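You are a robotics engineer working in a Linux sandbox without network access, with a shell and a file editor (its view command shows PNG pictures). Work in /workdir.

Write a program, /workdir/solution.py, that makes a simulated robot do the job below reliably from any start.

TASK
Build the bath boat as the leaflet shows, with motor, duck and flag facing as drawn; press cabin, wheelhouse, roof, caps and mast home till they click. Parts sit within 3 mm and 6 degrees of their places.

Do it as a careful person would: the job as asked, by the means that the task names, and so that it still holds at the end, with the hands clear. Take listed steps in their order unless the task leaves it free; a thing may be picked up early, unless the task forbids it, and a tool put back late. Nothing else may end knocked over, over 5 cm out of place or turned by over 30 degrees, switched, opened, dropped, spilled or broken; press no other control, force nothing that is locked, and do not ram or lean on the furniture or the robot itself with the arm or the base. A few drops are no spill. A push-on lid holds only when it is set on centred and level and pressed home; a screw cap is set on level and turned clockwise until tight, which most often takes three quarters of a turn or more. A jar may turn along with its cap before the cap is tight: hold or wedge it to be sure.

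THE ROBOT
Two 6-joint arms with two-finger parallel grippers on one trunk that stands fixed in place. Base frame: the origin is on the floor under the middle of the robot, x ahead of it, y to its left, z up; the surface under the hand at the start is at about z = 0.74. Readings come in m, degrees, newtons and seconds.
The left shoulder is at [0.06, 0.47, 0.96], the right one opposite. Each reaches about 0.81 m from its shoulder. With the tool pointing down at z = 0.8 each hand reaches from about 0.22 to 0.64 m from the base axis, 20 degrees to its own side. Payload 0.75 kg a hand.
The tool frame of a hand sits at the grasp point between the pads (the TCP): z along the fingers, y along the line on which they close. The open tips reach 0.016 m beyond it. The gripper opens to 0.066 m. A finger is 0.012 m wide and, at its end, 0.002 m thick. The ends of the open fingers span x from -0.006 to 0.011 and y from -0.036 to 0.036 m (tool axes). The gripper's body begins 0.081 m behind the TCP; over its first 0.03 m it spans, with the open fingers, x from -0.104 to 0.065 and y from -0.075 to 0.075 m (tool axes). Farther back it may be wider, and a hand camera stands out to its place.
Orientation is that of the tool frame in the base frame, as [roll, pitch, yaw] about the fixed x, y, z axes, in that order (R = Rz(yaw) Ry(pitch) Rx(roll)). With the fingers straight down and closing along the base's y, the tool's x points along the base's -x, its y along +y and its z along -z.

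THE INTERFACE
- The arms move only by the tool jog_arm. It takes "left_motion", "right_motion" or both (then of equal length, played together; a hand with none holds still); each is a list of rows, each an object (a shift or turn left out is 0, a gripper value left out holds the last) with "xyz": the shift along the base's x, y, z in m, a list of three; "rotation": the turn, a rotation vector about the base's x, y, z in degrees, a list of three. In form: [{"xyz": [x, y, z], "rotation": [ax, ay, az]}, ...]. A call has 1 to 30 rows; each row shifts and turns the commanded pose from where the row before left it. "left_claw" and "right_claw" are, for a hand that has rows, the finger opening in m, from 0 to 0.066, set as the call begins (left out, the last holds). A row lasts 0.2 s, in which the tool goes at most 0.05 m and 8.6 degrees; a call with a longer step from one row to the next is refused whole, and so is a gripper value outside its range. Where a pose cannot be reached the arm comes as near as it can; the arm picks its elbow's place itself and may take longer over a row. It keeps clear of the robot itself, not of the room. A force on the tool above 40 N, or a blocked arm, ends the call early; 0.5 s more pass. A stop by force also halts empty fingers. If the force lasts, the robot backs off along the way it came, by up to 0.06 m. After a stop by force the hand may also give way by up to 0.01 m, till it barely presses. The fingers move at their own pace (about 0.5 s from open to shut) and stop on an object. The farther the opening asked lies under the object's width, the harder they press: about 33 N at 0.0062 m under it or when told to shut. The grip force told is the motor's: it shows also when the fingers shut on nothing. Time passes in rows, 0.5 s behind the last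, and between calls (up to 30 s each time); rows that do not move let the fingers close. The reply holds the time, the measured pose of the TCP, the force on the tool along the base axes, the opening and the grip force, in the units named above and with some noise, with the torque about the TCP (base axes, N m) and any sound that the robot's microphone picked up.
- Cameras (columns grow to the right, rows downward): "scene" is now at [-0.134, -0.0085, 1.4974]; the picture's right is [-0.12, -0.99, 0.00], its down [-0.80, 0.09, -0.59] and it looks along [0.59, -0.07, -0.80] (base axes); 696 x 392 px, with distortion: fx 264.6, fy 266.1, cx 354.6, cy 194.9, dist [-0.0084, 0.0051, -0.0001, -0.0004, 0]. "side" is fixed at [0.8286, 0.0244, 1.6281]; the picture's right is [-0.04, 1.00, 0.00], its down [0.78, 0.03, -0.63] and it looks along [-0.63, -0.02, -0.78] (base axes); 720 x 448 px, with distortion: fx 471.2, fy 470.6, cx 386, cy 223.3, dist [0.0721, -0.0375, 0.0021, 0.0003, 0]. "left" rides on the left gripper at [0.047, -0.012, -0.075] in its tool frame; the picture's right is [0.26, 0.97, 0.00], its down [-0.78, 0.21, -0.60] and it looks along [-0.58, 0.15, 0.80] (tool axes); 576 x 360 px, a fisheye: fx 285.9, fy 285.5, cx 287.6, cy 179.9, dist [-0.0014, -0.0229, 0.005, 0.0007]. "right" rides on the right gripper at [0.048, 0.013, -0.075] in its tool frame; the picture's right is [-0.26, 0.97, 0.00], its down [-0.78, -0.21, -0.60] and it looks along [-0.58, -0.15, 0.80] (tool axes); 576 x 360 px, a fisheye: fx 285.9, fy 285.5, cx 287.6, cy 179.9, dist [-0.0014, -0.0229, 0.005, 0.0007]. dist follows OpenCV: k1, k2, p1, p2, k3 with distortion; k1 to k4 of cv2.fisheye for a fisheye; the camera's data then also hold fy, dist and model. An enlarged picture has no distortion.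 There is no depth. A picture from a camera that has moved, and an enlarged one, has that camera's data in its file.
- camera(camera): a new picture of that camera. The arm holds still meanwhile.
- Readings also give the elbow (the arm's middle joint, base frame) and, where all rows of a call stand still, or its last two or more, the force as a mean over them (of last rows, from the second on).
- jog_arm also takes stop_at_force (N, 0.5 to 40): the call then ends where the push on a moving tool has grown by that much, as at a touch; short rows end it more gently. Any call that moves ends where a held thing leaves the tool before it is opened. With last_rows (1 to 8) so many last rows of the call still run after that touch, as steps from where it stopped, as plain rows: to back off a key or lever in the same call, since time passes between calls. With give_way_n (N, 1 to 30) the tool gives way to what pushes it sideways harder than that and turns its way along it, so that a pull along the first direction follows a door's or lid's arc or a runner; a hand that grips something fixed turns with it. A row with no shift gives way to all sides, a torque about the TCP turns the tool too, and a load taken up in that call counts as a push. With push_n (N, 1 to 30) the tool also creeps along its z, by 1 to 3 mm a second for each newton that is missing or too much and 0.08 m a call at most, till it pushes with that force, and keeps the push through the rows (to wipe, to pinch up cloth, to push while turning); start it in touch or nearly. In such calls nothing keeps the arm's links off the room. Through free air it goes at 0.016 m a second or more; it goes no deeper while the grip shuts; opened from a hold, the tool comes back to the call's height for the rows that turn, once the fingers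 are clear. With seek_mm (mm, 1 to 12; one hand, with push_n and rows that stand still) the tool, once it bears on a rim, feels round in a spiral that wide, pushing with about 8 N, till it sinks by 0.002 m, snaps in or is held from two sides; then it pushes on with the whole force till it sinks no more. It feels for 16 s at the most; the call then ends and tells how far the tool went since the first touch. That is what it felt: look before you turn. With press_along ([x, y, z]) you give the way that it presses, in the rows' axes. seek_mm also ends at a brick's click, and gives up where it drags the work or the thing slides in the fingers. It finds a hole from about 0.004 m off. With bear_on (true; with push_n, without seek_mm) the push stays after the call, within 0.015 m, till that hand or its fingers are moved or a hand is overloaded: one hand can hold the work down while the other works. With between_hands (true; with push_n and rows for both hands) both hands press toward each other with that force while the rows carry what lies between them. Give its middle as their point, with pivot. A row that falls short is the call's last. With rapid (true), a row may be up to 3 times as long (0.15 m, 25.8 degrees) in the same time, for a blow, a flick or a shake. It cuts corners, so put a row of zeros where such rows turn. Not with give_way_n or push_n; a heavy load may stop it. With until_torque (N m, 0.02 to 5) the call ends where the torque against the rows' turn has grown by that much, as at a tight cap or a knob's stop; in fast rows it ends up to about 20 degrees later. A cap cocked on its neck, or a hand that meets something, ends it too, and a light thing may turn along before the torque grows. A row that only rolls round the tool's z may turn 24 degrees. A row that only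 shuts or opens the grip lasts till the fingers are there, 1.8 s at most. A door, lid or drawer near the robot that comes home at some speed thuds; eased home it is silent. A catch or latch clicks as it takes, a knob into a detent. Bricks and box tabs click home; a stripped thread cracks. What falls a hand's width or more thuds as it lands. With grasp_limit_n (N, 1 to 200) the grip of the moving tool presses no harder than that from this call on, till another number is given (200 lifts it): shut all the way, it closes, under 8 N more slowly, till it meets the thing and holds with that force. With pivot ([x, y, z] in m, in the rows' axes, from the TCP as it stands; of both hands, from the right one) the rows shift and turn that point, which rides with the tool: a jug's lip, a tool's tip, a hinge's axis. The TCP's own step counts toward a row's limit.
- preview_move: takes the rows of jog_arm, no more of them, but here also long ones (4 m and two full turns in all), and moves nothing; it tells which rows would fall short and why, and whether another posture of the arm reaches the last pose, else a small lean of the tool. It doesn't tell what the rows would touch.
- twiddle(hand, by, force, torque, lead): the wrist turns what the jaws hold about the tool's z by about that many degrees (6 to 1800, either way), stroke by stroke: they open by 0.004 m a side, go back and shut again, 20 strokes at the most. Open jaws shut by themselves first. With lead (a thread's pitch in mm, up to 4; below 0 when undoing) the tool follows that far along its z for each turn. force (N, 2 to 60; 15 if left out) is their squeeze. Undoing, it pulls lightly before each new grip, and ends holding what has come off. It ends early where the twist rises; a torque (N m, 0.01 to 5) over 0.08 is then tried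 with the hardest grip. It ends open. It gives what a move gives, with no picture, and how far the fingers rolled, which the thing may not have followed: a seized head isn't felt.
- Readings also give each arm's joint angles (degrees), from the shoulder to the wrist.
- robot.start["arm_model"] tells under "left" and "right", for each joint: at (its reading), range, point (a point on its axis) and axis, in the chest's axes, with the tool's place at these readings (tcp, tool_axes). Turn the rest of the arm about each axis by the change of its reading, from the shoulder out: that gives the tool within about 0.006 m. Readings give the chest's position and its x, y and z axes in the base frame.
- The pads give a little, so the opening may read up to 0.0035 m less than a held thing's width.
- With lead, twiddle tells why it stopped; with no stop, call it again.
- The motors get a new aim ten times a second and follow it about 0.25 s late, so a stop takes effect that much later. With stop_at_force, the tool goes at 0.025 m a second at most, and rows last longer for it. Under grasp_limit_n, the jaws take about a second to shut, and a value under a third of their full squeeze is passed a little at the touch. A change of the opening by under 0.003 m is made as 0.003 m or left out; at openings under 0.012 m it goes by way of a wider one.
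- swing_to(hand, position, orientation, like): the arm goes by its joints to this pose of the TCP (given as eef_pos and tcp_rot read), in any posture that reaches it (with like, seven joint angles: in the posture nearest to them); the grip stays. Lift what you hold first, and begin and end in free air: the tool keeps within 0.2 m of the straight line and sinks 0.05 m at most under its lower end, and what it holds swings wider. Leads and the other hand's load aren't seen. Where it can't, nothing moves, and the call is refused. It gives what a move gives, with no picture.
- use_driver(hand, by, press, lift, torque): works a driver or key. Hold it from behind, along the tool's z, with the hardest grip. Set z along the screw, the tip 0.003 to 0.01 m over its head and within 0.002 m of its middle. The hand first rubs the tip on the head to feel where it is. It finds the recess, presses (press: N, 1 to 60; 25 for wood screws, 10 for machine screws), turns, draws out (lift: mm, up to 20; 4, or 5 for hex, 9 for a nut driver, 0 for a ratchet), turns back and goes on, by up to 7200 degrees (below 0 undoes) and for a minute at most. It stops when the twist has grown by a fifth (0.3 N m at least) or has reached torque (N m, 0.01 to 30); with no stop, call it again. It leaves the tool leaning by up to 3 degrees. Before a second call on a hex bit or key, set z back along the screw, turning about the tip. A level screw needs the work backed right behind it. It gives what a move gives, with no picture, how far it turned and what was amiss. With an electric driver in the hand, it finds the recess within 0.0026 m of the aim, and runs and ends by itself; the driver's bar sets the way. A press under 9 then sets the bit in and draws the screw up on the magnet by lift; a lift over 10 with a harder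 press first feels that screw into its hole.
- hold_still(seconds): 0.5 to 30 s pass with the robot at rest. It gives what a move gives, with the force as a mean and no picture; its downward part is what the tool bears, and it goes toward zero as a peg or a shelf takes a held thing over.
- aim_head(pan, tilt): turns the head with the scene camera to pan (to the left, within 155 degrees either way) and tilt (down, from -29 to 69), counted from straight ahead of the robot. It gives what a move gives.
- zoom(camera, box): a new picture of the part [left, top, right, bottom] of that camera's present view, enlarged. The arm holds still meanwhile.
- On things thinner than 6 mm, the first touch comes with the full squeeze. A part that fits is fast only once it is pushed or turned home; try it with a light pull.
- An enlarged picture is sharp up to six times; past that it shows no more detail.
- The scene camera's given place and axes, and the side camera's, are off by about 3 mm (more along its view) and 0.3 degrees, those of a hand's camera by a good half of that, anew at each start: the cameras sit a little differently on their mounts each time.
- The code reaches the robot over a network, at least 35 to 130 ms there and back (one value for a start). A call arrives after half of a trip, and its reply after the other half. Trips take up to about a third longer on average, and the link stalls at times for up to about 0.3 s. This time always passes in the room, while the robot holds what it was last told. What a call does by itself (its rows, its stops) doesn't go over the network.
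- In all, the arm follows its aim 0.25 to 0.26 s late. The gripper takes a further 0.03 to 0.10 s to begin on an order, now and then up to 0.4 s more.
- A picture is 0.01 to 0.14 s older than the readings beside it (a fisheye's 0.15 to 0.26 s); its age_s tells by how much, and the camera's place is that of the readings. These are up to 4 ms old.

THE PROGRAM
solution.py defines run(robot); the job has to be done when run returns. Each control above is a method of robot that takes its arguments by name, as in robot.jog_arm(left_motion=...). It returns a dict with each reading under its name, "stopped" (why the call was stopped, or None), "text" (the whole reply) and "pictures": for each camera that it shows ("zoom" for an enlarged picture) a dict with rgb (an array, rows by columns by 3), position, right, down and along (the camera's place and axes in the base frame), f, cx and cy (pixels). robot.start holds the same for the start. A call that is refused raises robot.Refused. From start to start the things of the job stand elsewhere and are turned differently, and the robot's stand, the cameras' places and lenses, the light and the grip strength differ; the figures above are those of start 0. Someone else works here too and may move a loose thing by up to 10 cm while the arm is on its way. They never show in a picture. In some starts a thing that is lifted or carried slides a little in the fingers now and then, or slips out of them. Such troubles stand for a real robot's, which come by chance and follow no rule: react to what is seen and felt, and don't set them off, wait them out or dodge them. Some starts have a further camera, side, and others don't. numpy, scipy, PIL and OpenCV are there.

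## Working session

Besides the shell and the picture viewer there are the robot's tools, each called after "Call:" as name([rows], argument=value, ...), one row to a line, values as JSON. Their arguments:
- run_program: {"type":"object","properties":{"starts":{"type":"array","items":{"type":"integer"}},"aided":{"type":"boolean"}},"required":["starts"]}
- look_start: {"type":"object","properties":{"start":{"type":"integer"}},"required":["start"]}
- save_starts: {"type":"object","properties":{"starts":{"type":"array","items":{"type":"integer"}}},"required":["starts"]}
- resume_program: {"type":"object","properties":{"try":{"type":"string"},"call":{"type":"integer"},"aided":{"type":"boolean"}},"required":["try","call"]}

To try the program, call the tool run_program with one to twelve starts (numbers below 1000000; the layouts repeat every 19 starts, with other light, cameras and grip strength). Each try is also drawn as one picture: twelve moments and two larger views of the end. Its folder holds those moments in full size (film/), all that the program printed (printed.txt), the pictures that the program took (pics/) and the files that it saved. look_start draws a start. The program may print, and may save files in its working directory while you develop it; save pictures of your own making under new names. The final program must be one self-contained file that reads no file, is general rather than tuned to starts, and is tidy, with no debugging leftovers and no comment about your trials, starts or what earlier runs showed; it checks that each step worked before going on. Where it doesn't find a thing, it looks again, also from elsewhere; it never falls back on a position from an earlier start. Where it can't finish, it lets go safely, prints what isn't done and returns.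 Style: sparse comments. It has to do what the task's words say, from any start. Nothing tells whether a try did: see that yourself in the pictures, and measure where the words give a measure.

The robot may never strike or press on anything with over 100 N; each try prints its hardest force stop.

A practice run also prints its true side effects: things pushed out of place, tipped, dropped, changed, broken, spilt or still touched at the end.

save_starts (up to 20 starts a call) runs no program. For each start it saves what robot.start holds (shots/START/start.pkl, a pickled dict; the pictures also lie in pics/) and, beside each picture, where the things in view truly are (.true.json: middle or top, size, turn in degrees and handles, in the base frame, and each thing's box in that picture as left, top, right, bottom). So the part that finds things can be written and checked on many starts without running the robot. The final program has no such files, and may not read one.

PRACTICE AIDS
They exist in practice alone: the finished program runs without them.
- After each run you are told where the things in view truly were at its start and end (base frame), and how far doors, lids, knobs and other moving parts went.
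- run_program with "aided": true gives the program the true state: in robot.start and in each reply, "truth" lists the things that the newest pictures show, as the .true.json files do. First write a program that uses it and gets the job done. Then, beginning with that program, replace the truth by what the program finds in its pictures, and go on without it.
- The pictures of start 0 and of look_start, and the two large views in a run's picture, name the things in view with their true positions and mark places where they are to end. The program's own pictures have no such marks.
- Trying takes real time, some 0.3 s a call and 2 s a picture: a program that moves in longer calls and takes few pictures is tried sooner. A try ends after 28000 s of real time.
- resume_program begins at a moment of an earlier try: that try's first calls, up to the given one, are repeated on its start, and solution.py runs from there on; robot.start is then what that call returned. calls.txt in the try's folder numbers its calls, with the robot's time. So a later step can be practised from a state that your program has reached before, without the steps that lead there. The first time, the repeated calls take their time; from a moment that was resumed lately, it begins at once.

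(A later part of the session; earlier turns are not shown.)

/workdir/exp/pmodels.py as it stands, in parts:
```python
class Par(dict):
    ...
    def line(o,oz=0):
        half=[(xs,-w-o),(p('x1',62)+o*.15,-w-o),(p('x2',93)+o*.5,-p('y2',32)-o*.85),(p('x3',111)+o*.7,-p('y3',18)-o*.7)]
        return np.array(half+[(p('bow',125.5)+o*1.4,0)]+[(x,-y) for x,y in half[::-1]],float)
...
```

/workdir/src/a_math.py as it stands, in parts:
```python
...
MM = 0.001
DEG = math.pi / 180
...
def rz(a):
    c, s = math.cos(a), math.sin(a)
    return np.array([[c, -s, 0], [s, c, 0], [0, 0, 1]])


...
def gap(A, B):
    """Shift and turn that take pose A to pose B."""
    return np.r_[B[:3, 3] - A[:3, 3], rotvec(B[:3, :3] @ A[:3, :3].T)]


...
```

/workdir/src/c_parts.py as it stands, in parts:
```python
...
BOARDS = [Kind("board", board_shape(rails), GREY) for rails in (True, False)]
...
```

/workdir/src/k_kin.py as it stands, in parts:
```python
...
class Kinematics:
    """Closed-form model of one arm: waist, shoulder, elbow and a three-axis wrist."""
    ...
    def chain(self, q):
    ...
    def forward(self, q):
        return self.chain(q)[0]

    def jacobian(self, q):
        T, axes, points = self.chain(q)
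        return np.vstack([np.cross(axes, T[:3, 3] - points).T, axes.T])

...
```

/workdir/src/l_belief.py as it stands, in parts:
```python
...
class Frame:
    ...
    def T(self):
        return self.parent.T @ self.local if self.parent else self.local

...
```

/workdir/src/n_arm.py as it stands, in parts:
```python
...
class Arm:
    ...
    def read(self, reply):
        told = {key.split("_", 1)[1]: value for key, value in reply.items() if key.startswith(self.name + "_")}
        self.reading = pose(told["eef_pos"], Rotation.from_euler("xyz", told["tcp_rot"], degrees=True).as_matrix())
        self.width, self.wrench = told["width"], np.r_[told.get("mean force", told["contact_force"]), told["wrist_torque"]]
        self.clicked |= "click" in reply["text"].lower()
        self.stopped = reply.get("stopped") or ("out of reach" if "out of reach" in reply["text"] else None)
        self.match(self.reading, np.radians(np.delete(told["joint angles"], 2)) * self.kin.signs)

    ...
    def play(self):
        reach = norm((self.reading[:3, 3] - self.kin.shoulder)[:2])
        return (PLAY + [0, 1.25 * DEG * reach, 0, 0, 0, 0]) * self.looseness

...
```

```bash
cd /workdir; cat > ck.py <<'EOF'
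import pickle, sys, os, glob, numpy as np
G = {'__name__': 'sol'}
src = ''.join(open(f).read() for f in sorted(glob.glob('/workdir/src/*.py')))
exec(compile(src, 'sol', 'exec'), G); globals().update({k: v for k, v in G.items() if not k.startswith('__')})
np.set_printoptions(precision=2, suppress=True, linewidth=200)
def load(run, step):
    d = {'robot': None}
    for n, v in G.items():
        d[n] = v
        if isinstance(v, Kind): d[n + '.shape'] = v.shape
    for i, v in enumerate(BOARDS): d[f'B{i}'] = v; d[f'B{i}.shape'] = v.shape
    class U(pickle.Unpickler):
        def persistent_load(self, n): return d[n]
    return U(open(f'/workdir/runs/{run}/ck{step:02d}.pkl', 'rb')).load()[0]
EOF
python - <<'EOF'
from ck import *
for r in ('016_start0','016_start3','016_start7'):
  for k in range(4):
    b=load(r,k); a=b.arms[0]; print(r,k,'loose',a.looseness,'sag',a.sag/DEG,'play',a.play()/DEG)
EOF
ls runs/012_start0 runs/013_start0 runs/014_start0; cat exp/ctl.py | head -50
```

```text
016_start0 0 loose [0.92 0.97 0.89 0.87 0.84 1.24] sag [-0.47  0.44  0.25  0.23 -0.41 -0.49] play [0.11 0.76 0.51 0.14 0.22 0.19]
016_start0 1 loose [0.92 0.97 0.63 0.53 0.83 0.51] sag [-0.22 -0.61 -0.44  1.15 -0.03 -0.68] play [0.11 1.15 0.36 0.09 0.22 0.08]
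016_start0 2 loose [0.74 1.02 0.82 0.49 0.77 0.65] sag [-0.14 -1.37  1.07  0.96 -2.26 -0.38] play [0.09 1.25 0.48 0.08 0.2  0.1 ]
016_start0 3 loose [0.74 0.88 0.86 0.68 0.87 0.5 ] sag [-0.48 -0.04 -1.08  1.2  -0.03 -1.23] play [0.09 0.97 0.5  0.11 0.23 0.07]
016_start3 0 loose [0.6  1.02 0.61 0.76 0.68 1.15] sag [ 0.06 -0.25 -1.67 -0.5   0.88  0.41] play [0.07 1.22 0.35 0.12 0.18 0.17]
016_start3 1 loose [0.88 0.98 0.76 0.73 1.29 1.38] sag [-0.36 -0.66 -0.53  1.27 -0.89 -0.98] play [0.11 1.16 0.44 0.12 0.34 0.21]
016_start3 2 loose [0.64 1.09 0.77 0.53 1.02 1.01] sag [-0.25 -1.6   1.99  0.95 -2.78 -0.46] play [0.08 1.34 0.44 0.08 0.26 0.15]
016_start3 3 loose [0.71 1.01 0.77 0.4  0.91 1.55] sag [-0.44 -0.4  -0.01  1.63 -1.29 -1.52] play [0.09 1.09 0.45 0.06 0.24 0.23]
016_start7 0 loose [1.25 1.01 1.   0.69 0.58 0.51] sag [ 0.35 -0.46 -0.09 -0.97 -0.09  0.49] play [0.15 1.21 0.58 0.11 0.15 0.08]
016_start7 1 loose [1.1  1.09 0.4  0.4  0.46 1.17] sag [ 0.26 -1.16  0.75 -1.04 -1.41  0.04] play [0.13 1.26 0.23 0.06 0.12 0.18]
016_start7 2 loose [1.41 1.06 0.67 0.51 1.19 0.75] sag [ 0.2  -1.94  1.83 -0.85 -2.49 -0.51] play [0.17 1.29 0.39 0.08 0.31 0.11]
016_start7 3 loose [0.81 1.05 0.67 0.95 0.57 1.37] sag [-0.28 -1.37  1.47  0.51 -2.55 -1.77] play [0.1  1.12 0.39 0.15 0.15 0.21]
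runs/012_start0:
calls.txt
film
film.png
log.txt
pics
printed.txt
solution.py

runs/013_start0:
calls.txt
film
film.png
log.txt
out.pkl
pics
printed.txt
solution.py

runs/014_start0:
calls.txt
film
film.png
log.txt
out.pkl
pics
printed.txt
solution.py


class Ctl:
    def __init__(s,g,h):
        s.g,s.h,s.K=g,h,g.kin[h]
        s.sag=np.zeros(6);s.slack=np.array([.3,.4,.5,.5,.5,.5])*DEG
        s.last=np.zeros(6);s.edge=np.zeros(6)
    def step(s,T,tol=np.array([.015,.02,.025,.06,.06,.1])*DEG,rows=1,pad=0,**k):
        g,h,K=s.g,s.h,s.K
        q=g.q(h);want=K.inverse(T,q);order=K.inverse(g.cmd[h],q)
        way=np.sign(want-q)*(np.abs(want-q)>tol)
        new=np.where(way!=0,want+s.sag+way*s.slack,q+s.sag+np.clip(order-q-s.sag,-.6*s.slack,.6*s.slack))
        first=np.where(way!=0,q+s.sag+way*s.slack,new)
        n=max(rows,int(np.ceil(max(norm(gap(K.forward(first),K.forward(new))[:3])/0.025,np.abs(new-first).max()/(4*DEG)))))
        g.play(h,[K.forward(first+(new-first)*(i+1)/n) for i in range(n)]+[K.forward(new)]*pad,**k)
        q1=g.q(h);lag=new-q1
        went=(q1-q)*way>np.minimum(0.6*np.abs(want-q),0.04*DEG)
        turned=went&(s.last==-way)
        s.slack=np.where(turned,np.clip(0.4*s.slack+0.6*way*(lag-s.edge)/2,0.05*DEG,1.5*DEG),s.slack)
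        s.sag=np.where(went,lag-way*s.slack,s.sag+way*(np.abs(want-q)+0.05*DEG))
        s.last=np.where(went,way,s.last);s.edge=np.where(went,lag,s.edge)
        e=gap(g.read(h),T)
        g.log.append(('ctl',h,q,want,q1,lag,way,s.sag.copy(),s.slack.copy(),e,g.r['time_s']))
        return e
def tiles(g):
    p=g.robot.camera(camera='scene')['pictures']['scene']
    g.log.append(('pic','scene','whole',p,{},{}))
    C=np.array([p['right'],p['down'],p['along']])
    pts=np.array([[x,y,z] for x in(0.2,0.68) for y in(-.62,.62) for z in(.74,.8)])
    v=(pts-p['position'])@C.T;uv=v[:,:2]/v[:,2:]*p['f']+[p['cx'],p['cy']]
    lo,hi=uv.min(0),uv.max(0)
    for y in np.arange(lo[1],hi[1],62):
        for x in np.arange(max(0,lo[0]),hi[0],113):
            x=min(x,696-116)
            g.shot('scene',[int(x),int(y),int(x)+116,int(y)+65],'tile')
def run(robot):
    g=Rig(robot)
    try: main(g,robot)
    finally: g.save()
def main(g,robot):
    things=robot.start['truth']
    if isinstance(things,dict): things=things['things']
    down=np.diag([-1.,1,-1])
    park={'left':pose([0.25,0.5,1.08],down),'right':pose([0.25,-0.5,1.08],down)}
    for h in park:
        g.line(h,shifted(g.cmd[h],[0,0,max(0,1.05-g.cmd[h][2,3])])); g.joint(h,park[h])
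    robot.aim_head(pan=0,tilt=52)
    tiles(g)
    hull=[t for t in things if 'hull' in t['name']][0]
    c=np.array(hull['centre'])
```

```bash
cd /workdir; sed -n '/^def run(robot):/,$p' runs/013_start0/solution.py | awk '/dev hooks/{exit} {print}' | tail -32; python - <<'EOF'
import pickle
o=pickle.load(open('/workdir/runs/013_start0/out.pkl','rb')); print(len(o)); print(o[5])
EOF
```

```text
        print("The boat is not finished:", trouble)
    builder.finish()
def run(robot):
    b = Bench(robot); out = []
    rel = Relief([(STAND, np.eye(4)), (UNSEEN, np.eye(4))])
    L, R = b.arms
    R.fly(pose([0.36, -0.25, 0.92], rz(.5) @ DOWN), rel, 0)
    L.fly(pose([0.33, 0.03, 0.90], rz(1.5) @ DOWN), rel, 0)
    def both(dq, rows=1, still=0, tag=''):
        k = {}
        for a in b.arms:
            R_ = []
            for i in range(rows):
                a.order = a.order + np.array(dq) * DEG / rows
                T = a.kin.forward(a.order); d = gap(a.command, T); a.command = T
                R_.append({'xyz': d[:3].tolist(), 'rotation': np.degrees(d[3:]).tolist()})
            k[a.name + '_motion'] = R_ + [STILL] * still
        r = robot.jog_arm(**k)
        for a in b.arms:
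            a.read(r); out.append((tag, a.name, a.order, a.tool.q, {k.split('_', 1)[-1] if k != 'time_s' else k: v for k, v in r.items() if k.startswith(a.name) or k == 'time_s'}))
    E = np.eye(6)
    for j, big in ((2, 3), (1, 4), (4, 3)):
        for s in (1, -1):
            both(E[j] * s * big, 3, 0, f'{j} big')
            for _ in range(4): both(0 * E[j], 1, 0, f'{j} wait')
            both(0 * E[j], 1, 25, f'{j} long')
            for _ in range(6): both(E[j] * s * 0.1, 1, 0, f'{j} .1')
            for _ in range(4): both(E[j] * s * 0.4, 1, 0, f'{j} .4')
            for _ in range(3): both(E[j] * s * 0.4, 8, 2, f'{j} .4slow')
    pickle.dump(out, open('out.pkl', 'wb'))


228
('2 wait', 'right', array([ 0.64531957,  0.15276076,  1.93793561, -0.02399025,  1.10503829,
        0.14738103]), array([ 0.63145414,  0.12731855,  1.93847776, -0.0043749 ,  1.11497997,
        0.1253982 ]), {'time_s': 13.6, 'eef_pos': [0.3456, -0.2621, 0.908], 'tcp_rot': [-179.5, -2.2, -150.9], 'contact_force': [0.6, 0.2, 2.6], 'mean force': [1.58, 0.87, 3.06], 'wrist_torque': [0.09, -0.03, -0.02], 'width': 0.0659, 'finger_force': 0.1, 'joint angles': [36.2, 7.3, 0.0, 111.0, -0.2, 63.9, 7.1], 'elbow': [0.139, -0.4132, 1.2501], "right joints allow a turn about the tool's z of": [160.0, -180.0]})
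```

```bash
cd /workdir; python - <<'EOF'
from ck import *
o=pickle.load(open('/workdir/runs/013_start0/out.pkl','rb'))
st=pickle.load(open('shots/0/start.pkl','rb'))
kin=Kinematics(st['arm_model']['left'],st['chest position'])
last=None
for tag,n,order,q,r in o:
    if n!='left' or tag[0]=='4': continue
    w=np.r_[r.get('mean force',r['contact_force']),r['wrist_torque']]
    tau=-kin.jacobian(q).T@w
    j=int(tag[0])
    if 'wait' in tag or '.1' in tag:
        if last==tag: continue
    last=tag
    print(f"{tag:9} t{r['time_s']:6.1f} q {q[j]/DEG:7.2f} e {(order-q)[j]/DEG:6.2f} tau {tau[j]:6.2f}   others e", ((order-q)/DEG)[[1,2,4]], tau[[1,2,4]])
EOF
```

```text
2 big     t  12.0 q   71.61 e   1.07 tau   2.19   others e [-0.15  1.07 -1.43] [2.14 2.19 0.85]
2 wait    t  12.8 q   71.84 e   0.84 tau   1.75   others e [-0.12  0.84 -1.37] [1.79 1.75 0.59]
2 long    t  20.9 q   71.92 e   0.75 tau   0.72   others e [-0.29  0.75 -1.47] [1.17 0.72 0.03]
2 .1      t  21.7 q   71.96 e   0.81 tau   1.18   others e [-0.29  0.81 -1.43] [1.39 1.18 0.17]
2 .4      t  26.5 q   73.17 e   0.50 tau   0.94   others e [-0.32  0.5  -1.03] [0.89 0.94 0.5 ]
2 .4      t  27.2 q   73.07 e   1.00 tau   0.28   others e [-0.41  1.   -1.4 ] [ 0.92  0.28 -0.05]
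2 .4      t  28.0 q   73.75 e   0.72 tau   2.18   others e [-0.37  0.72 -1.26] [1.59 2.18 0.86]
2 .4      t  28.9 q   74.22 e   0.65 tau   0.59   others e [-0.34  0.65 -1.32] [0.88 0.59 0.1 ]
2 .4slow  t  31.5 q   74.77 e   0.50 tau   0.79   others e [-0.34  0.5  -1.27] [0.78 0.79 0.41]
2 .4slow  t  34.1 q   75.00 e   0.67 tau   1.71   others e [-0.31  0.67 -1.26] [1.27 1.71 0.68]
2 .4slow  t  36.7 q   75.21 e   0.86 tau   2.04   others e [-0.39  0.86 -1.33] [1.51 2.04 0.82]
2 big     t  37.9 q   72.50 e   0.57 tau  -4.43   others e [-0.44  0.57 -1.69] [-1.56 -4.43 -2.8 ]
2 wait    t  38.6 q   72.50 e   0.57 tau  -3.83   others e [-0.42  0.57 -1.65] [-1.34 -3.83 -2.49]
2 long    t  46.8 q   72.12 e   0.95 tau  -2.22   others e [-0.6   0.95 -1.77] [-0.56 -2.22 -1.56]
2 .1      t  47.5 q   72.17 e   0.80 tau  -2.90   others e [-0.57  0.8  -1.66] [-1.27 -2.9  -1.66]
2 .4      t  52.3 q   71.71 e   0.37 tau  -2.95   others e [-0.62  0.37 -1.66] [-1.34 -2.95 -1.85]
2 .4      t  53.1 q   71.24 e   0.43 tau  -3.70   others e [-0.61  0.43 -1.65] [-1.37 -3.7  -2.25]
2 .4      t  53.9 q   70.52 e   0.75 tau  -3.94   others e [-0.68  0.75 -1.85] [-1.74 -3.94 -2.36]
2 .4      t  54.6 q   70.45 e   0.42 tau  -3.91   others e [-0.58  0.42 -1.74] [-1.61 -3.91 -2.45]
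2 .4slow  t  57.4 q   70.15 e   0.32 tau  -2.57   others e [-0.62  0.32 -1.64] [-0.96 -2.57 -1.6 ]
2 .4slow  t  60.0 q   69.15 e   0.92 tau  -3.97   others e [-0.72  0.92 -1.91] [-1.64 -3.97 -2.52]
2 .4slow  t  62.6 q   69.00 e   0.67 tau  -2.06   others e [-0.73  0.67 -1.76] [-0.97 -2.06 -1.3 ]
1 big     t  63.9 q   38.76 e   0.07 tau  -0.58   others e [ 0.07  0.74 -1.74] [-0.58 -2.79 -1.92]
1 wait    t  64.7 q   38.81 e   0.02 tau  -0.75   others e [ 0.02  0.77 -1.78] [-0.75 -3.08 -2.1 ]
1 long    t  72.8 q   39.02 e  -0.19 tau  -0.33   others e [-0.19  1.01 -1.89] [-0.33 -2.03 -1.51]
1 .1      t  73.6 q   39.03 e  -0.10 tau   1.92   others e [-0.1   0.99 -1.86] [1.92 1.64 0.31]
1 .4      t  78.3 q   39.45 e   0.39 tau   1.50   others e [ 0.39  0.25 -1.21] [ 1.5   0.44 -0.48]
1 .4      t  79.1 q   40.26 e  -0.03 tau  -0.76   others e [-0.03  0.43 -1.43] [-0.76 -3.48 -2.46]
1 .4      t  79.9 q   40.38 e   0.25 tau   0.88   others e [ 0.25  0.45 -1.46] [ 0.88 -0.76 -1.21]
1 .4      t  80.7 q   41.35 e  -0.32 tau  -1.24   others e [-0.32  0.83 -1.82] [-1.24 -4.29 -2.88]
1 .4slow  t  83.3 q   41.34 e   0.09 tau   1.95   others e [ 0.09  0.54 -1.4 ] [1.95 2.28 0.84]
1 .4slow  t  85.9 q   41.50 e   0.33 tau   1.30   others e [ 0.33  0.44 -1.53] [ 1.3   0.54 -0.28]
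1 .4slow  t  88.5 q   41.87 e   0.36 tau  -0.03   others e [ 0.36  0.04 -1.62] [-0.03 -1.33 -1.23]
1 big     t  89.7 q   40.24 e  -2.01 tau  -1.91   others e [-2.01 -0.03 -1.41] [-1.91  0.06  1.01]
1 wait    t  90.5 q   40.08 e  -1.85 tau  -1.40   others e [-1.85 -0.08 -1.37] [-1.4   0.75  1.31]
1 long    t  98.7 q   39.84 e  -1.61 tau  -1.16   others e [-1.61  0.07 -1.48] [-1.16  1.    1.34]
1 .1      t  99.5 q   39.85 e  -1.72 tau  -2.78   others e [-1.72  0.12 -1.52] [-2.78 -2.51 -0.62]
1 .4      t 104.4 q   39.26 e  -2.03 tau  -0.60   others e [-2.03  0.43 -1.76] [-0.6   2.    1.81]
1 .4      t 105.2 q   39.19 e  -2.36 tau  -2.77   others e [-2.36  0.48 -1.94] [-2.77 -2.   -0.21]
1 .4      t 105.9 q   38.45 e  -2.02 tau  -0.43   others e [-2.02  0.56 -1.9 ] [-0.43  2.66  2.31]
1 .4      t 106.7 q   38.20 e  -2.17 tau  -1.52   others e [-2.17  0.55 -1.87] [-1.52  1.02  1.68]
1 .4slow  t 109.3 q   38.02 e  -2.39 tau  -2.78   others e [-2.39  0.73 -1.99] [-2.78 -1.85 -0.08]
1 .4slow  t 111.9 q   37.37 e  -2.14 tau  -0.05   others e [-2.14  0.76 -1.6 ] [-0.05  3.19  2.69]
1 .4slow  t 114.5 q   37.24 e  -2.41 tau  -2.40   others e [-2.41  0.74 -1.93] [-2.4  -1.12  0.36]
```

```bash
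cd /workdir; python - <<'EOF'
from ck import *
o=pickle.load(open('/workdir/runs/013_start0/out.pkl','rb'))
st=pickle.load(open('shots/0/start.pkl','rb'))
kin=Kinematics(st['arm_model']['left'],st['chest position'])
n0=0
for tag,n,order,q,r in o:
    if n!='left' or tag[0]!='2': continue
    F=np.array(r.get('mean force',r['contact_force']))
    T,ax,pts=kin.chain(q); Jw=np.cross(ax,pts[4]-pts).T
    tau=-Jw.T@F
    raw=np.delete(r['joint angles'],2)*kin.signs
    d=gap(kin.forward(q),kin.forward(order))
    print(f"{tag:9} t{r['time_s']:6.1f} ord {order[2]/DEG:6.2f} q", q[[1,2,4]]/DEG, 'raw', raw[[1,2,4]], 'tau', tau[:3], 'cmd-read', (rz(-q[0])@d[:3]/MM)[[0,2]], (rz(-q[0])@d[3:]/DEG)[1:2])
EOF
```

```text
2 big     t  12.0 ord  72.67 q [34.98 71.61 75.64] raw [35.  71.6 75.6] tau [-0.11  1.29  1.34] cmd-read [-0.14 -4.04] [-0.53]
2 wait    t  12.8 ord  72.67 q [34.95 71.84 75.57] raw [35.  71.7 75.6] tau [0.1  1.19 1.16] cmd-read [ 0.75 -3.14] [-0.67]
2 wait    t  13.6 ord  72.67 q [35.   71.81 75.63] raw [35.  71.8 75.6] tau [-0.18  0.96  1.02] cmd-read [ 0.89 -2.84] [-0.75]
2 wait    t  14.3 ord  72.67 q [34.99 71.88 75.58] raw [35.  71.8 75.6] tau [0.04 1.25 1.07] cmd-read [ 1.03 -2.64] [-0.75]
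2 wait    t  15.1 ord  72.67 q [35.05 71.83 75.62] raw [35.  71.8 75.6] tau [-0.12  1.31  1.01] cmd-read [ 1.03 -2.34] [-0.8]
2 long    t  20.9 ord  72.67 q [35.12 71.92 75.67] raw [35.1 71.9 75.6] tau [-0.03  1.14  0.69] cmd-read [ 1.77 -1.24] [-1.03]
2 .1      t  21.7 ord  72.77 q [35.12 71.96 75.64] raw [35.1 72.  75.6] tau [-0.32  1.22  1.01] cmd-read [ 1.31 -1.53] [-0.93]
2 .1      t  22.5 ord  72.87 q [35.11 72.33 75.42] raw [35.1 72.3 75.4] tau [0.28 1.01 1.44] cmd-read [ 1.89 -0.32] [-0.96]
2 .1      t  23.3 ord  72.97 q [35.14 72.55 75.24] raw [35.1 72.6 75.2] tau [0.06 0.46 1.33] cmd-read [1.96 0.59] [-0.95]
2 .1      t  24.1 ord  73.07 q [35.15 72.8  75.12] raw [35.1 72.8 75.1] tau [-0.53  0.3   0.38] cmd-read [2.31 1.41] [-0.99]
2 .1      t  24.9 ord  73.17 q [35.2  72.78 75.23] raw [35.1 72.9 75.1] tau [-0.14  0.17  1.09] cmd-read [2.16 1.22] [-1.02]
2 .1      t  25.7 ord  73.27 q [35.13 73.05 75.18] raw [35.1 73.1 75.1] tau [-0.67  1.04  1.65] cmd-read [2.7  1.44] [-1.06]
2 .4      t  26.5 ord  73.67 q [35.15 73.17 75.24] raw [35.1 73.1 75.2] tau [-0.46  0.4   0.44] cmd-read [1.49 0.21] [-0.86]
2 .4      t  27.2 ord  74.07 q [35.24 73.07 75.6 ] raw [35.2 73.2 75.5] tau [0.35 0.97 0.33] cmd-read [ 0.35 -1.5 ] [-0.82]
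2 .4      t  28.0 ord  74.47 q [35.2  73.75 75.46] raw [35.2 73.8 75.4] tau [-0.1   0.73  1.31] cmd-read [ 1.23 -0.5 ] [-0.92]
2 .4      t  28.9 ord  74.87 q [35.17 74.22 75.53] raw [35.2 74.2 75.5] tau [0.22 0.77 0.48] cmd-read [ 1.73 -0.49] [-1.02]
2 .4slow  t  31.5 ord  75.27 q [35.17 74.77 75.47] raw [35.2 74.7 75.4] tau [0.14 0.37 0.38] cmd-read [2.32 0.24] [-1.12]
2 .4slow  t  34.1 ord  75.67 q [35.14 75.   75.46] raw [35.2 74.9 75.5] tau [0.26 0.59 1.03] cmd-read [ 1.37 -0.81] [-0.91]
2 .4slow  t  36.7 ord  76.07 q [35.22 75.21 75.54] raw [35.2 75.2 75.5] tau [-0.04  0.68  1.21] cmd-read [ 0.72 -1.05] [-0.87]
2 big     t  37.9 ord  73.07 q [35.27 72.5  75.9 ] raw [35.3 72.5 75.8] tau [ 0.1   1.24 -1.63] cmd-read [3.64 0.81] [-1.57]
2 wait    t  38.6 ord  73.07 q [35.25 72.5  75.85] raw [35.3 72.5 75.8] tau [-0.1   1.15 -1.34] cmd-read [3.47 0.71] [-1.52]
2 wait    t  39.4 ord  73.07 q [35.29 72.41 75.9 ] raw [35.3 72.5 75.8] tau [-0.02  1.06 -1.21] cmd-read [3.25 0.61] [-1.52]
2 wait    t  40.2 ord  73.07 q [35.32 72.41 75.88] raw [35.3 72.4 75.8] tau [-0.08  1.09 -1.11] cmd-read [3.18 0.81] [-1.52]
2 wait    t  41.0 ord  73.07 q [35.29 72.46 75.78] raw [35.3 72.4 75.8] tau [-0.24  1.32 -0.9 ] cmd-read [3.04 0.81] [-1.43]
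2 long    t  46.8 ord  73.07 q [35.43 72.12 75.97] raw [35.4 72.2 75.8] tau [-0.07  0.99 -0.67] cmd-read [2.2  0.41] [-1.43]
2 .1      t  47.5 ord  72.97 q [35.4  72.17 75.87] raw [35.4 72.2 75.8] tau [-0.49  0.39 -1.24] cmd-read [2.57 0.89] [-1.45]
2 .1      t  48.3 ord  72.87 q [35.47 72.04 75.88] raw [35.4 72.2 75.7] tau [ 0.03  0.72 -0.01] cmd-read [2.53 1.28] [-1.5]
2 .1      t  49.1 ord  72.77 q [35.41 72.12 75.72] raw [35.4 72.1 75.7] tau [ 0.09  0.77 -0.91] cmd-read [2.82 1.67] [-1.46]
2 .1      t  49.9 ord  72.67 q [35.46 71.96 75.83] raw [35.4 72.1 75.7] tau [ 0.47  0.98 -1.6 ] cmd-read [2.96 1.86] [-1.56]
2 .1      t  50.7 ord  72.57 q [35.48 71.9  75.86] raw [35.4 72.  75.7] tau [-0.06  0.91 -1.54] cmd-read [3.33 2.24] [-1.66]
2 .1      t  51.5 ord  72.47 q [35.49 71.65 76.11] raw [35.4 71.7 76. ] tau [ 0.13  1.26 -1.51] cmd-read [3.41 1.53] [-1.76]
2 .4      t  52.3 ord  72.07 q [35.45 71.71 75.87] raw [35.5 71.7 75.8] tau [-0.36  0.51 -1.1 ] cmd-read [4.83 3.51] [-1.93]
2 .4      t  53.1 ord  71.67 q [35.44 71.24 75.85] raw [35.5 71.2 75.9] tau [ 0.23  0.88 -1.45] cmd-read [4.4  3.09] [-1.83]
2 .4      t  53.9 ord  71.27 q [35.51 70.52 76.06] raw [35.5 70.6 76. ] tau [ 0.38  0.62 -1.59] cmd-read [3.62 2.19] [-1.79]
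2 .4      t  54.6 ord  70.87 q [35.41 70.45 75.95] raw [35.5 70.3 76. ] tau [-0.09  0.84 -1.46] cmd-read [4.75 3.  ] [-1.91]
2 .4slow  t  57.4 ord  70.47 q [35.45 70.15 75.84] raw [35.5 70.1 75.8] tau [ 0.04  0.65 -0.97] cmd-read [4.92 3.93] [-1.95]
2 .4slow  t  60.0 ord  70.07 q [35.55 69.15 76.12] raw [35.5 69.1 76.1] tau [-0.22  0.88 -1.45] cmd-read [3.05 1.76] [-1.71]
2 .4slow  t  62.6 ord  69.67 q [35.56 69.   75.97] raw [35.6 69.  76. ] tau [-0.1   0.33 -0.77] cmd-read [3.78 3.22] [-1.84]
```

```bash
cd /workdir; python - <<'EOF'
from ck import *
import cv2
o=pickle.load(open('/workdir/runs/015_start0/out.pkl','rb'))
st=pickle.load(open('shots/0/start.pkl','rb'))
im=np.full((900,1400,3),255,np.uint8)
for ai,arm in enumerate(('left','right')):
    kin=Kinematics(st['arm_model'][arm],st['chest position'])
    rows=[r for r in o if r[1]==arm]
    E=[]
    for tag,n,order,q,r in rows:
        F=np.array(r.get('mean force',r['contact_force']))
        T,ax,pts=kin.chain(q); tau=-np.cross(ax,pts[4]-pts)@F
        E.append(np.r_[(order-q)/DEG,tau[:3]/np.array([43,265,227])/DEG])
    E=np.array(E); E-=E.mean(0)
    for k,(j,c) in enumerate([(0,(0,0,0)),(1,(255,0,0)),(2,(0,150,0)),(3,(0,0,255)),(4,(200,0,200)),(5,(0,150,150))]):
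        y0=40+ai*450+k*72
        cv2.line(im,(0,y0),(1400,y0),(200,200,200),1)
        cv2.polylines(im,[np.c_[np.arange(len(E))*11+30,y0-E[:,j]*70].astype(np.int32)],False,c,1,cv2.LINE_AA)
        if j in(1,2): cv2.polylines(im,[np.c_[np.arange(len(E))*11+30,y0-E[:,6+j]*70].astype(np.int32)],False,(150,150,150),1,cv2.LINE_AA)
        cv2.putText(im,f'{arm[0]}{j}',(2,y0),0,.45,c,1)
for k in range(1,122,20): cv2.line(im,(k*11+25,0),(k*11+25,900),(180,180,180),1)
cv2.imwrite('/tmp/p.png',im)
EOF
```

```text
(no output)
```

View /tmp/p.png

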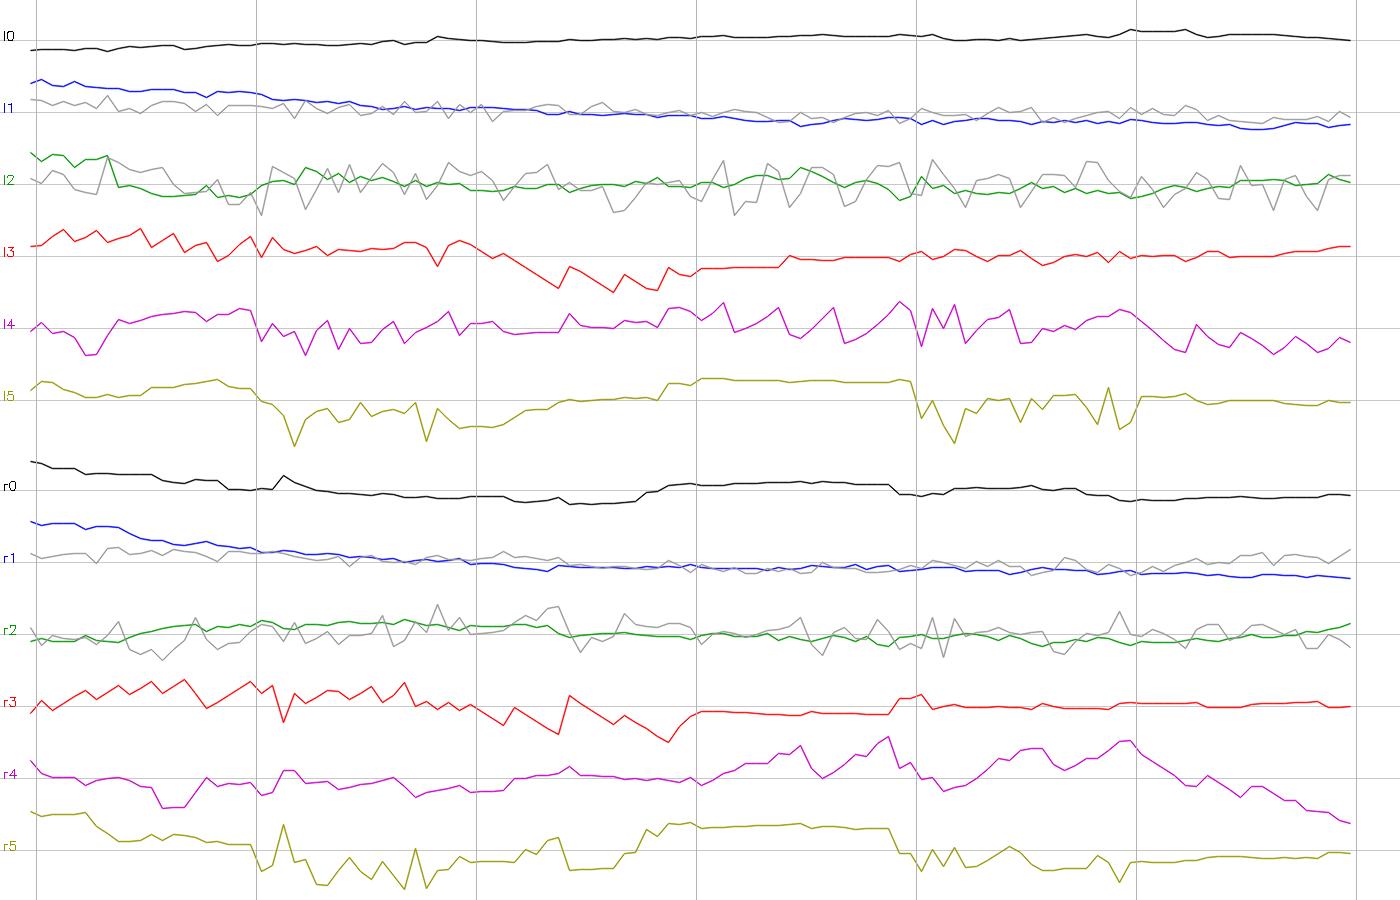

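```bash
cd /workdir; python - <<'EOF'
from ck import *
import cv2
o=pickle.load(open('/workdir/runs/015_start0/out.pkl','rb'))
st=pickle.load(open('shots/0/start.pkl','rb'))
for ai,arm in enumerate(('left','right')):
    kin=Kinematics(st['arm_model'][arm],st['chest position'])
    rows=[r for r in o if r[1]==arm]
    Y=[]
    for tag,n,order,q,r in rows[61:]:
        F=np.array(r.get('mean force',r['contact_force']))
        T,ax,pts=kin.chain(q); tau=-np.cross(ax,pts[4]-pts)@F
        Y.append([order[4]/DEG,(q[2]+tau[2]/227-order[2])/DEG,(q[1]+tau[1]/120-order[1])/DEG,(q[4]-order[4])/DEG,*Rotation.from_matrix(kin.forward(order)[:3,:3]).as_euler('xyz',degrees=True)])
    Y=np.array(Y); Y[:,1:4]-=Y[:,1:4].mean(0)
    print(arm, Y[0,4:],Y[39,4:])
    for nm,c in (('elbow',1),('wrist',3)):
        print(nm,'plain',np.round(Y[:20,c]*100).astype(int).tolist())
        print(nm,'flush',np.round(Y[20:40,c]*100).astype(int).tolist())
        print(nm,'back^',np.round(Y[40:59,c][::-1]*100).astype(int).tolist())
EOF
```

```text
left [-178.9     1.58  -94.37] [178.81   4.73 -94.37]
elbow plain [-29, 2, 37, -45, -35, -39, 16, 10, -43, -39, 3, 11, 10, -29, -29, 0, 23, 32, 52, 3]
elbow flush [-29, 40, 14, 6, -26, 18, 21, 23, 19, -28, -14, 17, 16, 22, 1, 43, 37, 17, -1, -1]
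elbow back^ [4, -9, -40, -19, 13, 1, -47, -7, -9, 18, -20, -19, 12, 25, -4, -15, -29, 3, 28]
wrist plain [-12, -22, -38, 4, -1, -8, -18, -31, 8, 13, 0, -15, -30, 20, 15, 7, -6, -21, -39, -26]
wrist flush [25, -30, 0, -36, 21, 3, -14, -17, -28, 20, 19, -2, 4, -5, 1, -13, -19, -17, -28, -24]
wrist back^ [12, 27, 33, 21, 10, 26, 36, 23, 13, 4, 27, 22, 10, -7, 33, 29, 16, 1, -11]
right [ 178.37   -1.98 -152.37] [ 178.94   -5.83 -152.28]
elbow plain [-17, -5, 0, 0, -5, -1, 0, 11, 10, 28, -8, -29, 0, 9, 0, -9, 31, 18, -21, -13]
elbow flush [-24, 25, -31, 21, -8, -1, 3, 14, 0, 3, 12, 17, -17, -21, -6, 6, -2, 5, 40, 11]
elbow back^ [-21, -11, -27, -29, 5, -1, 7, 14, 8, -2, -6, 20, 18, 9, -15, 0, 9, 14, 2]
wrist plain [19, 11, 1, -3, -13, -14, -13, -27, -26, -39, -6, 8, 0, -12, -26, -24, -42, -53, -6, -14]
wrist flush [10, 6, 27, 21, 18, 8, -4, -20, -18, -31, -34, -35, -12, -3, -11, -21, -21, -32, -45, -47]
wrist back^ [68, 57, 55, 53, 40, 39, 29, 19, 20, 35, 24, 13, 4, 19, 18, 4, -6, -16, -25]
```

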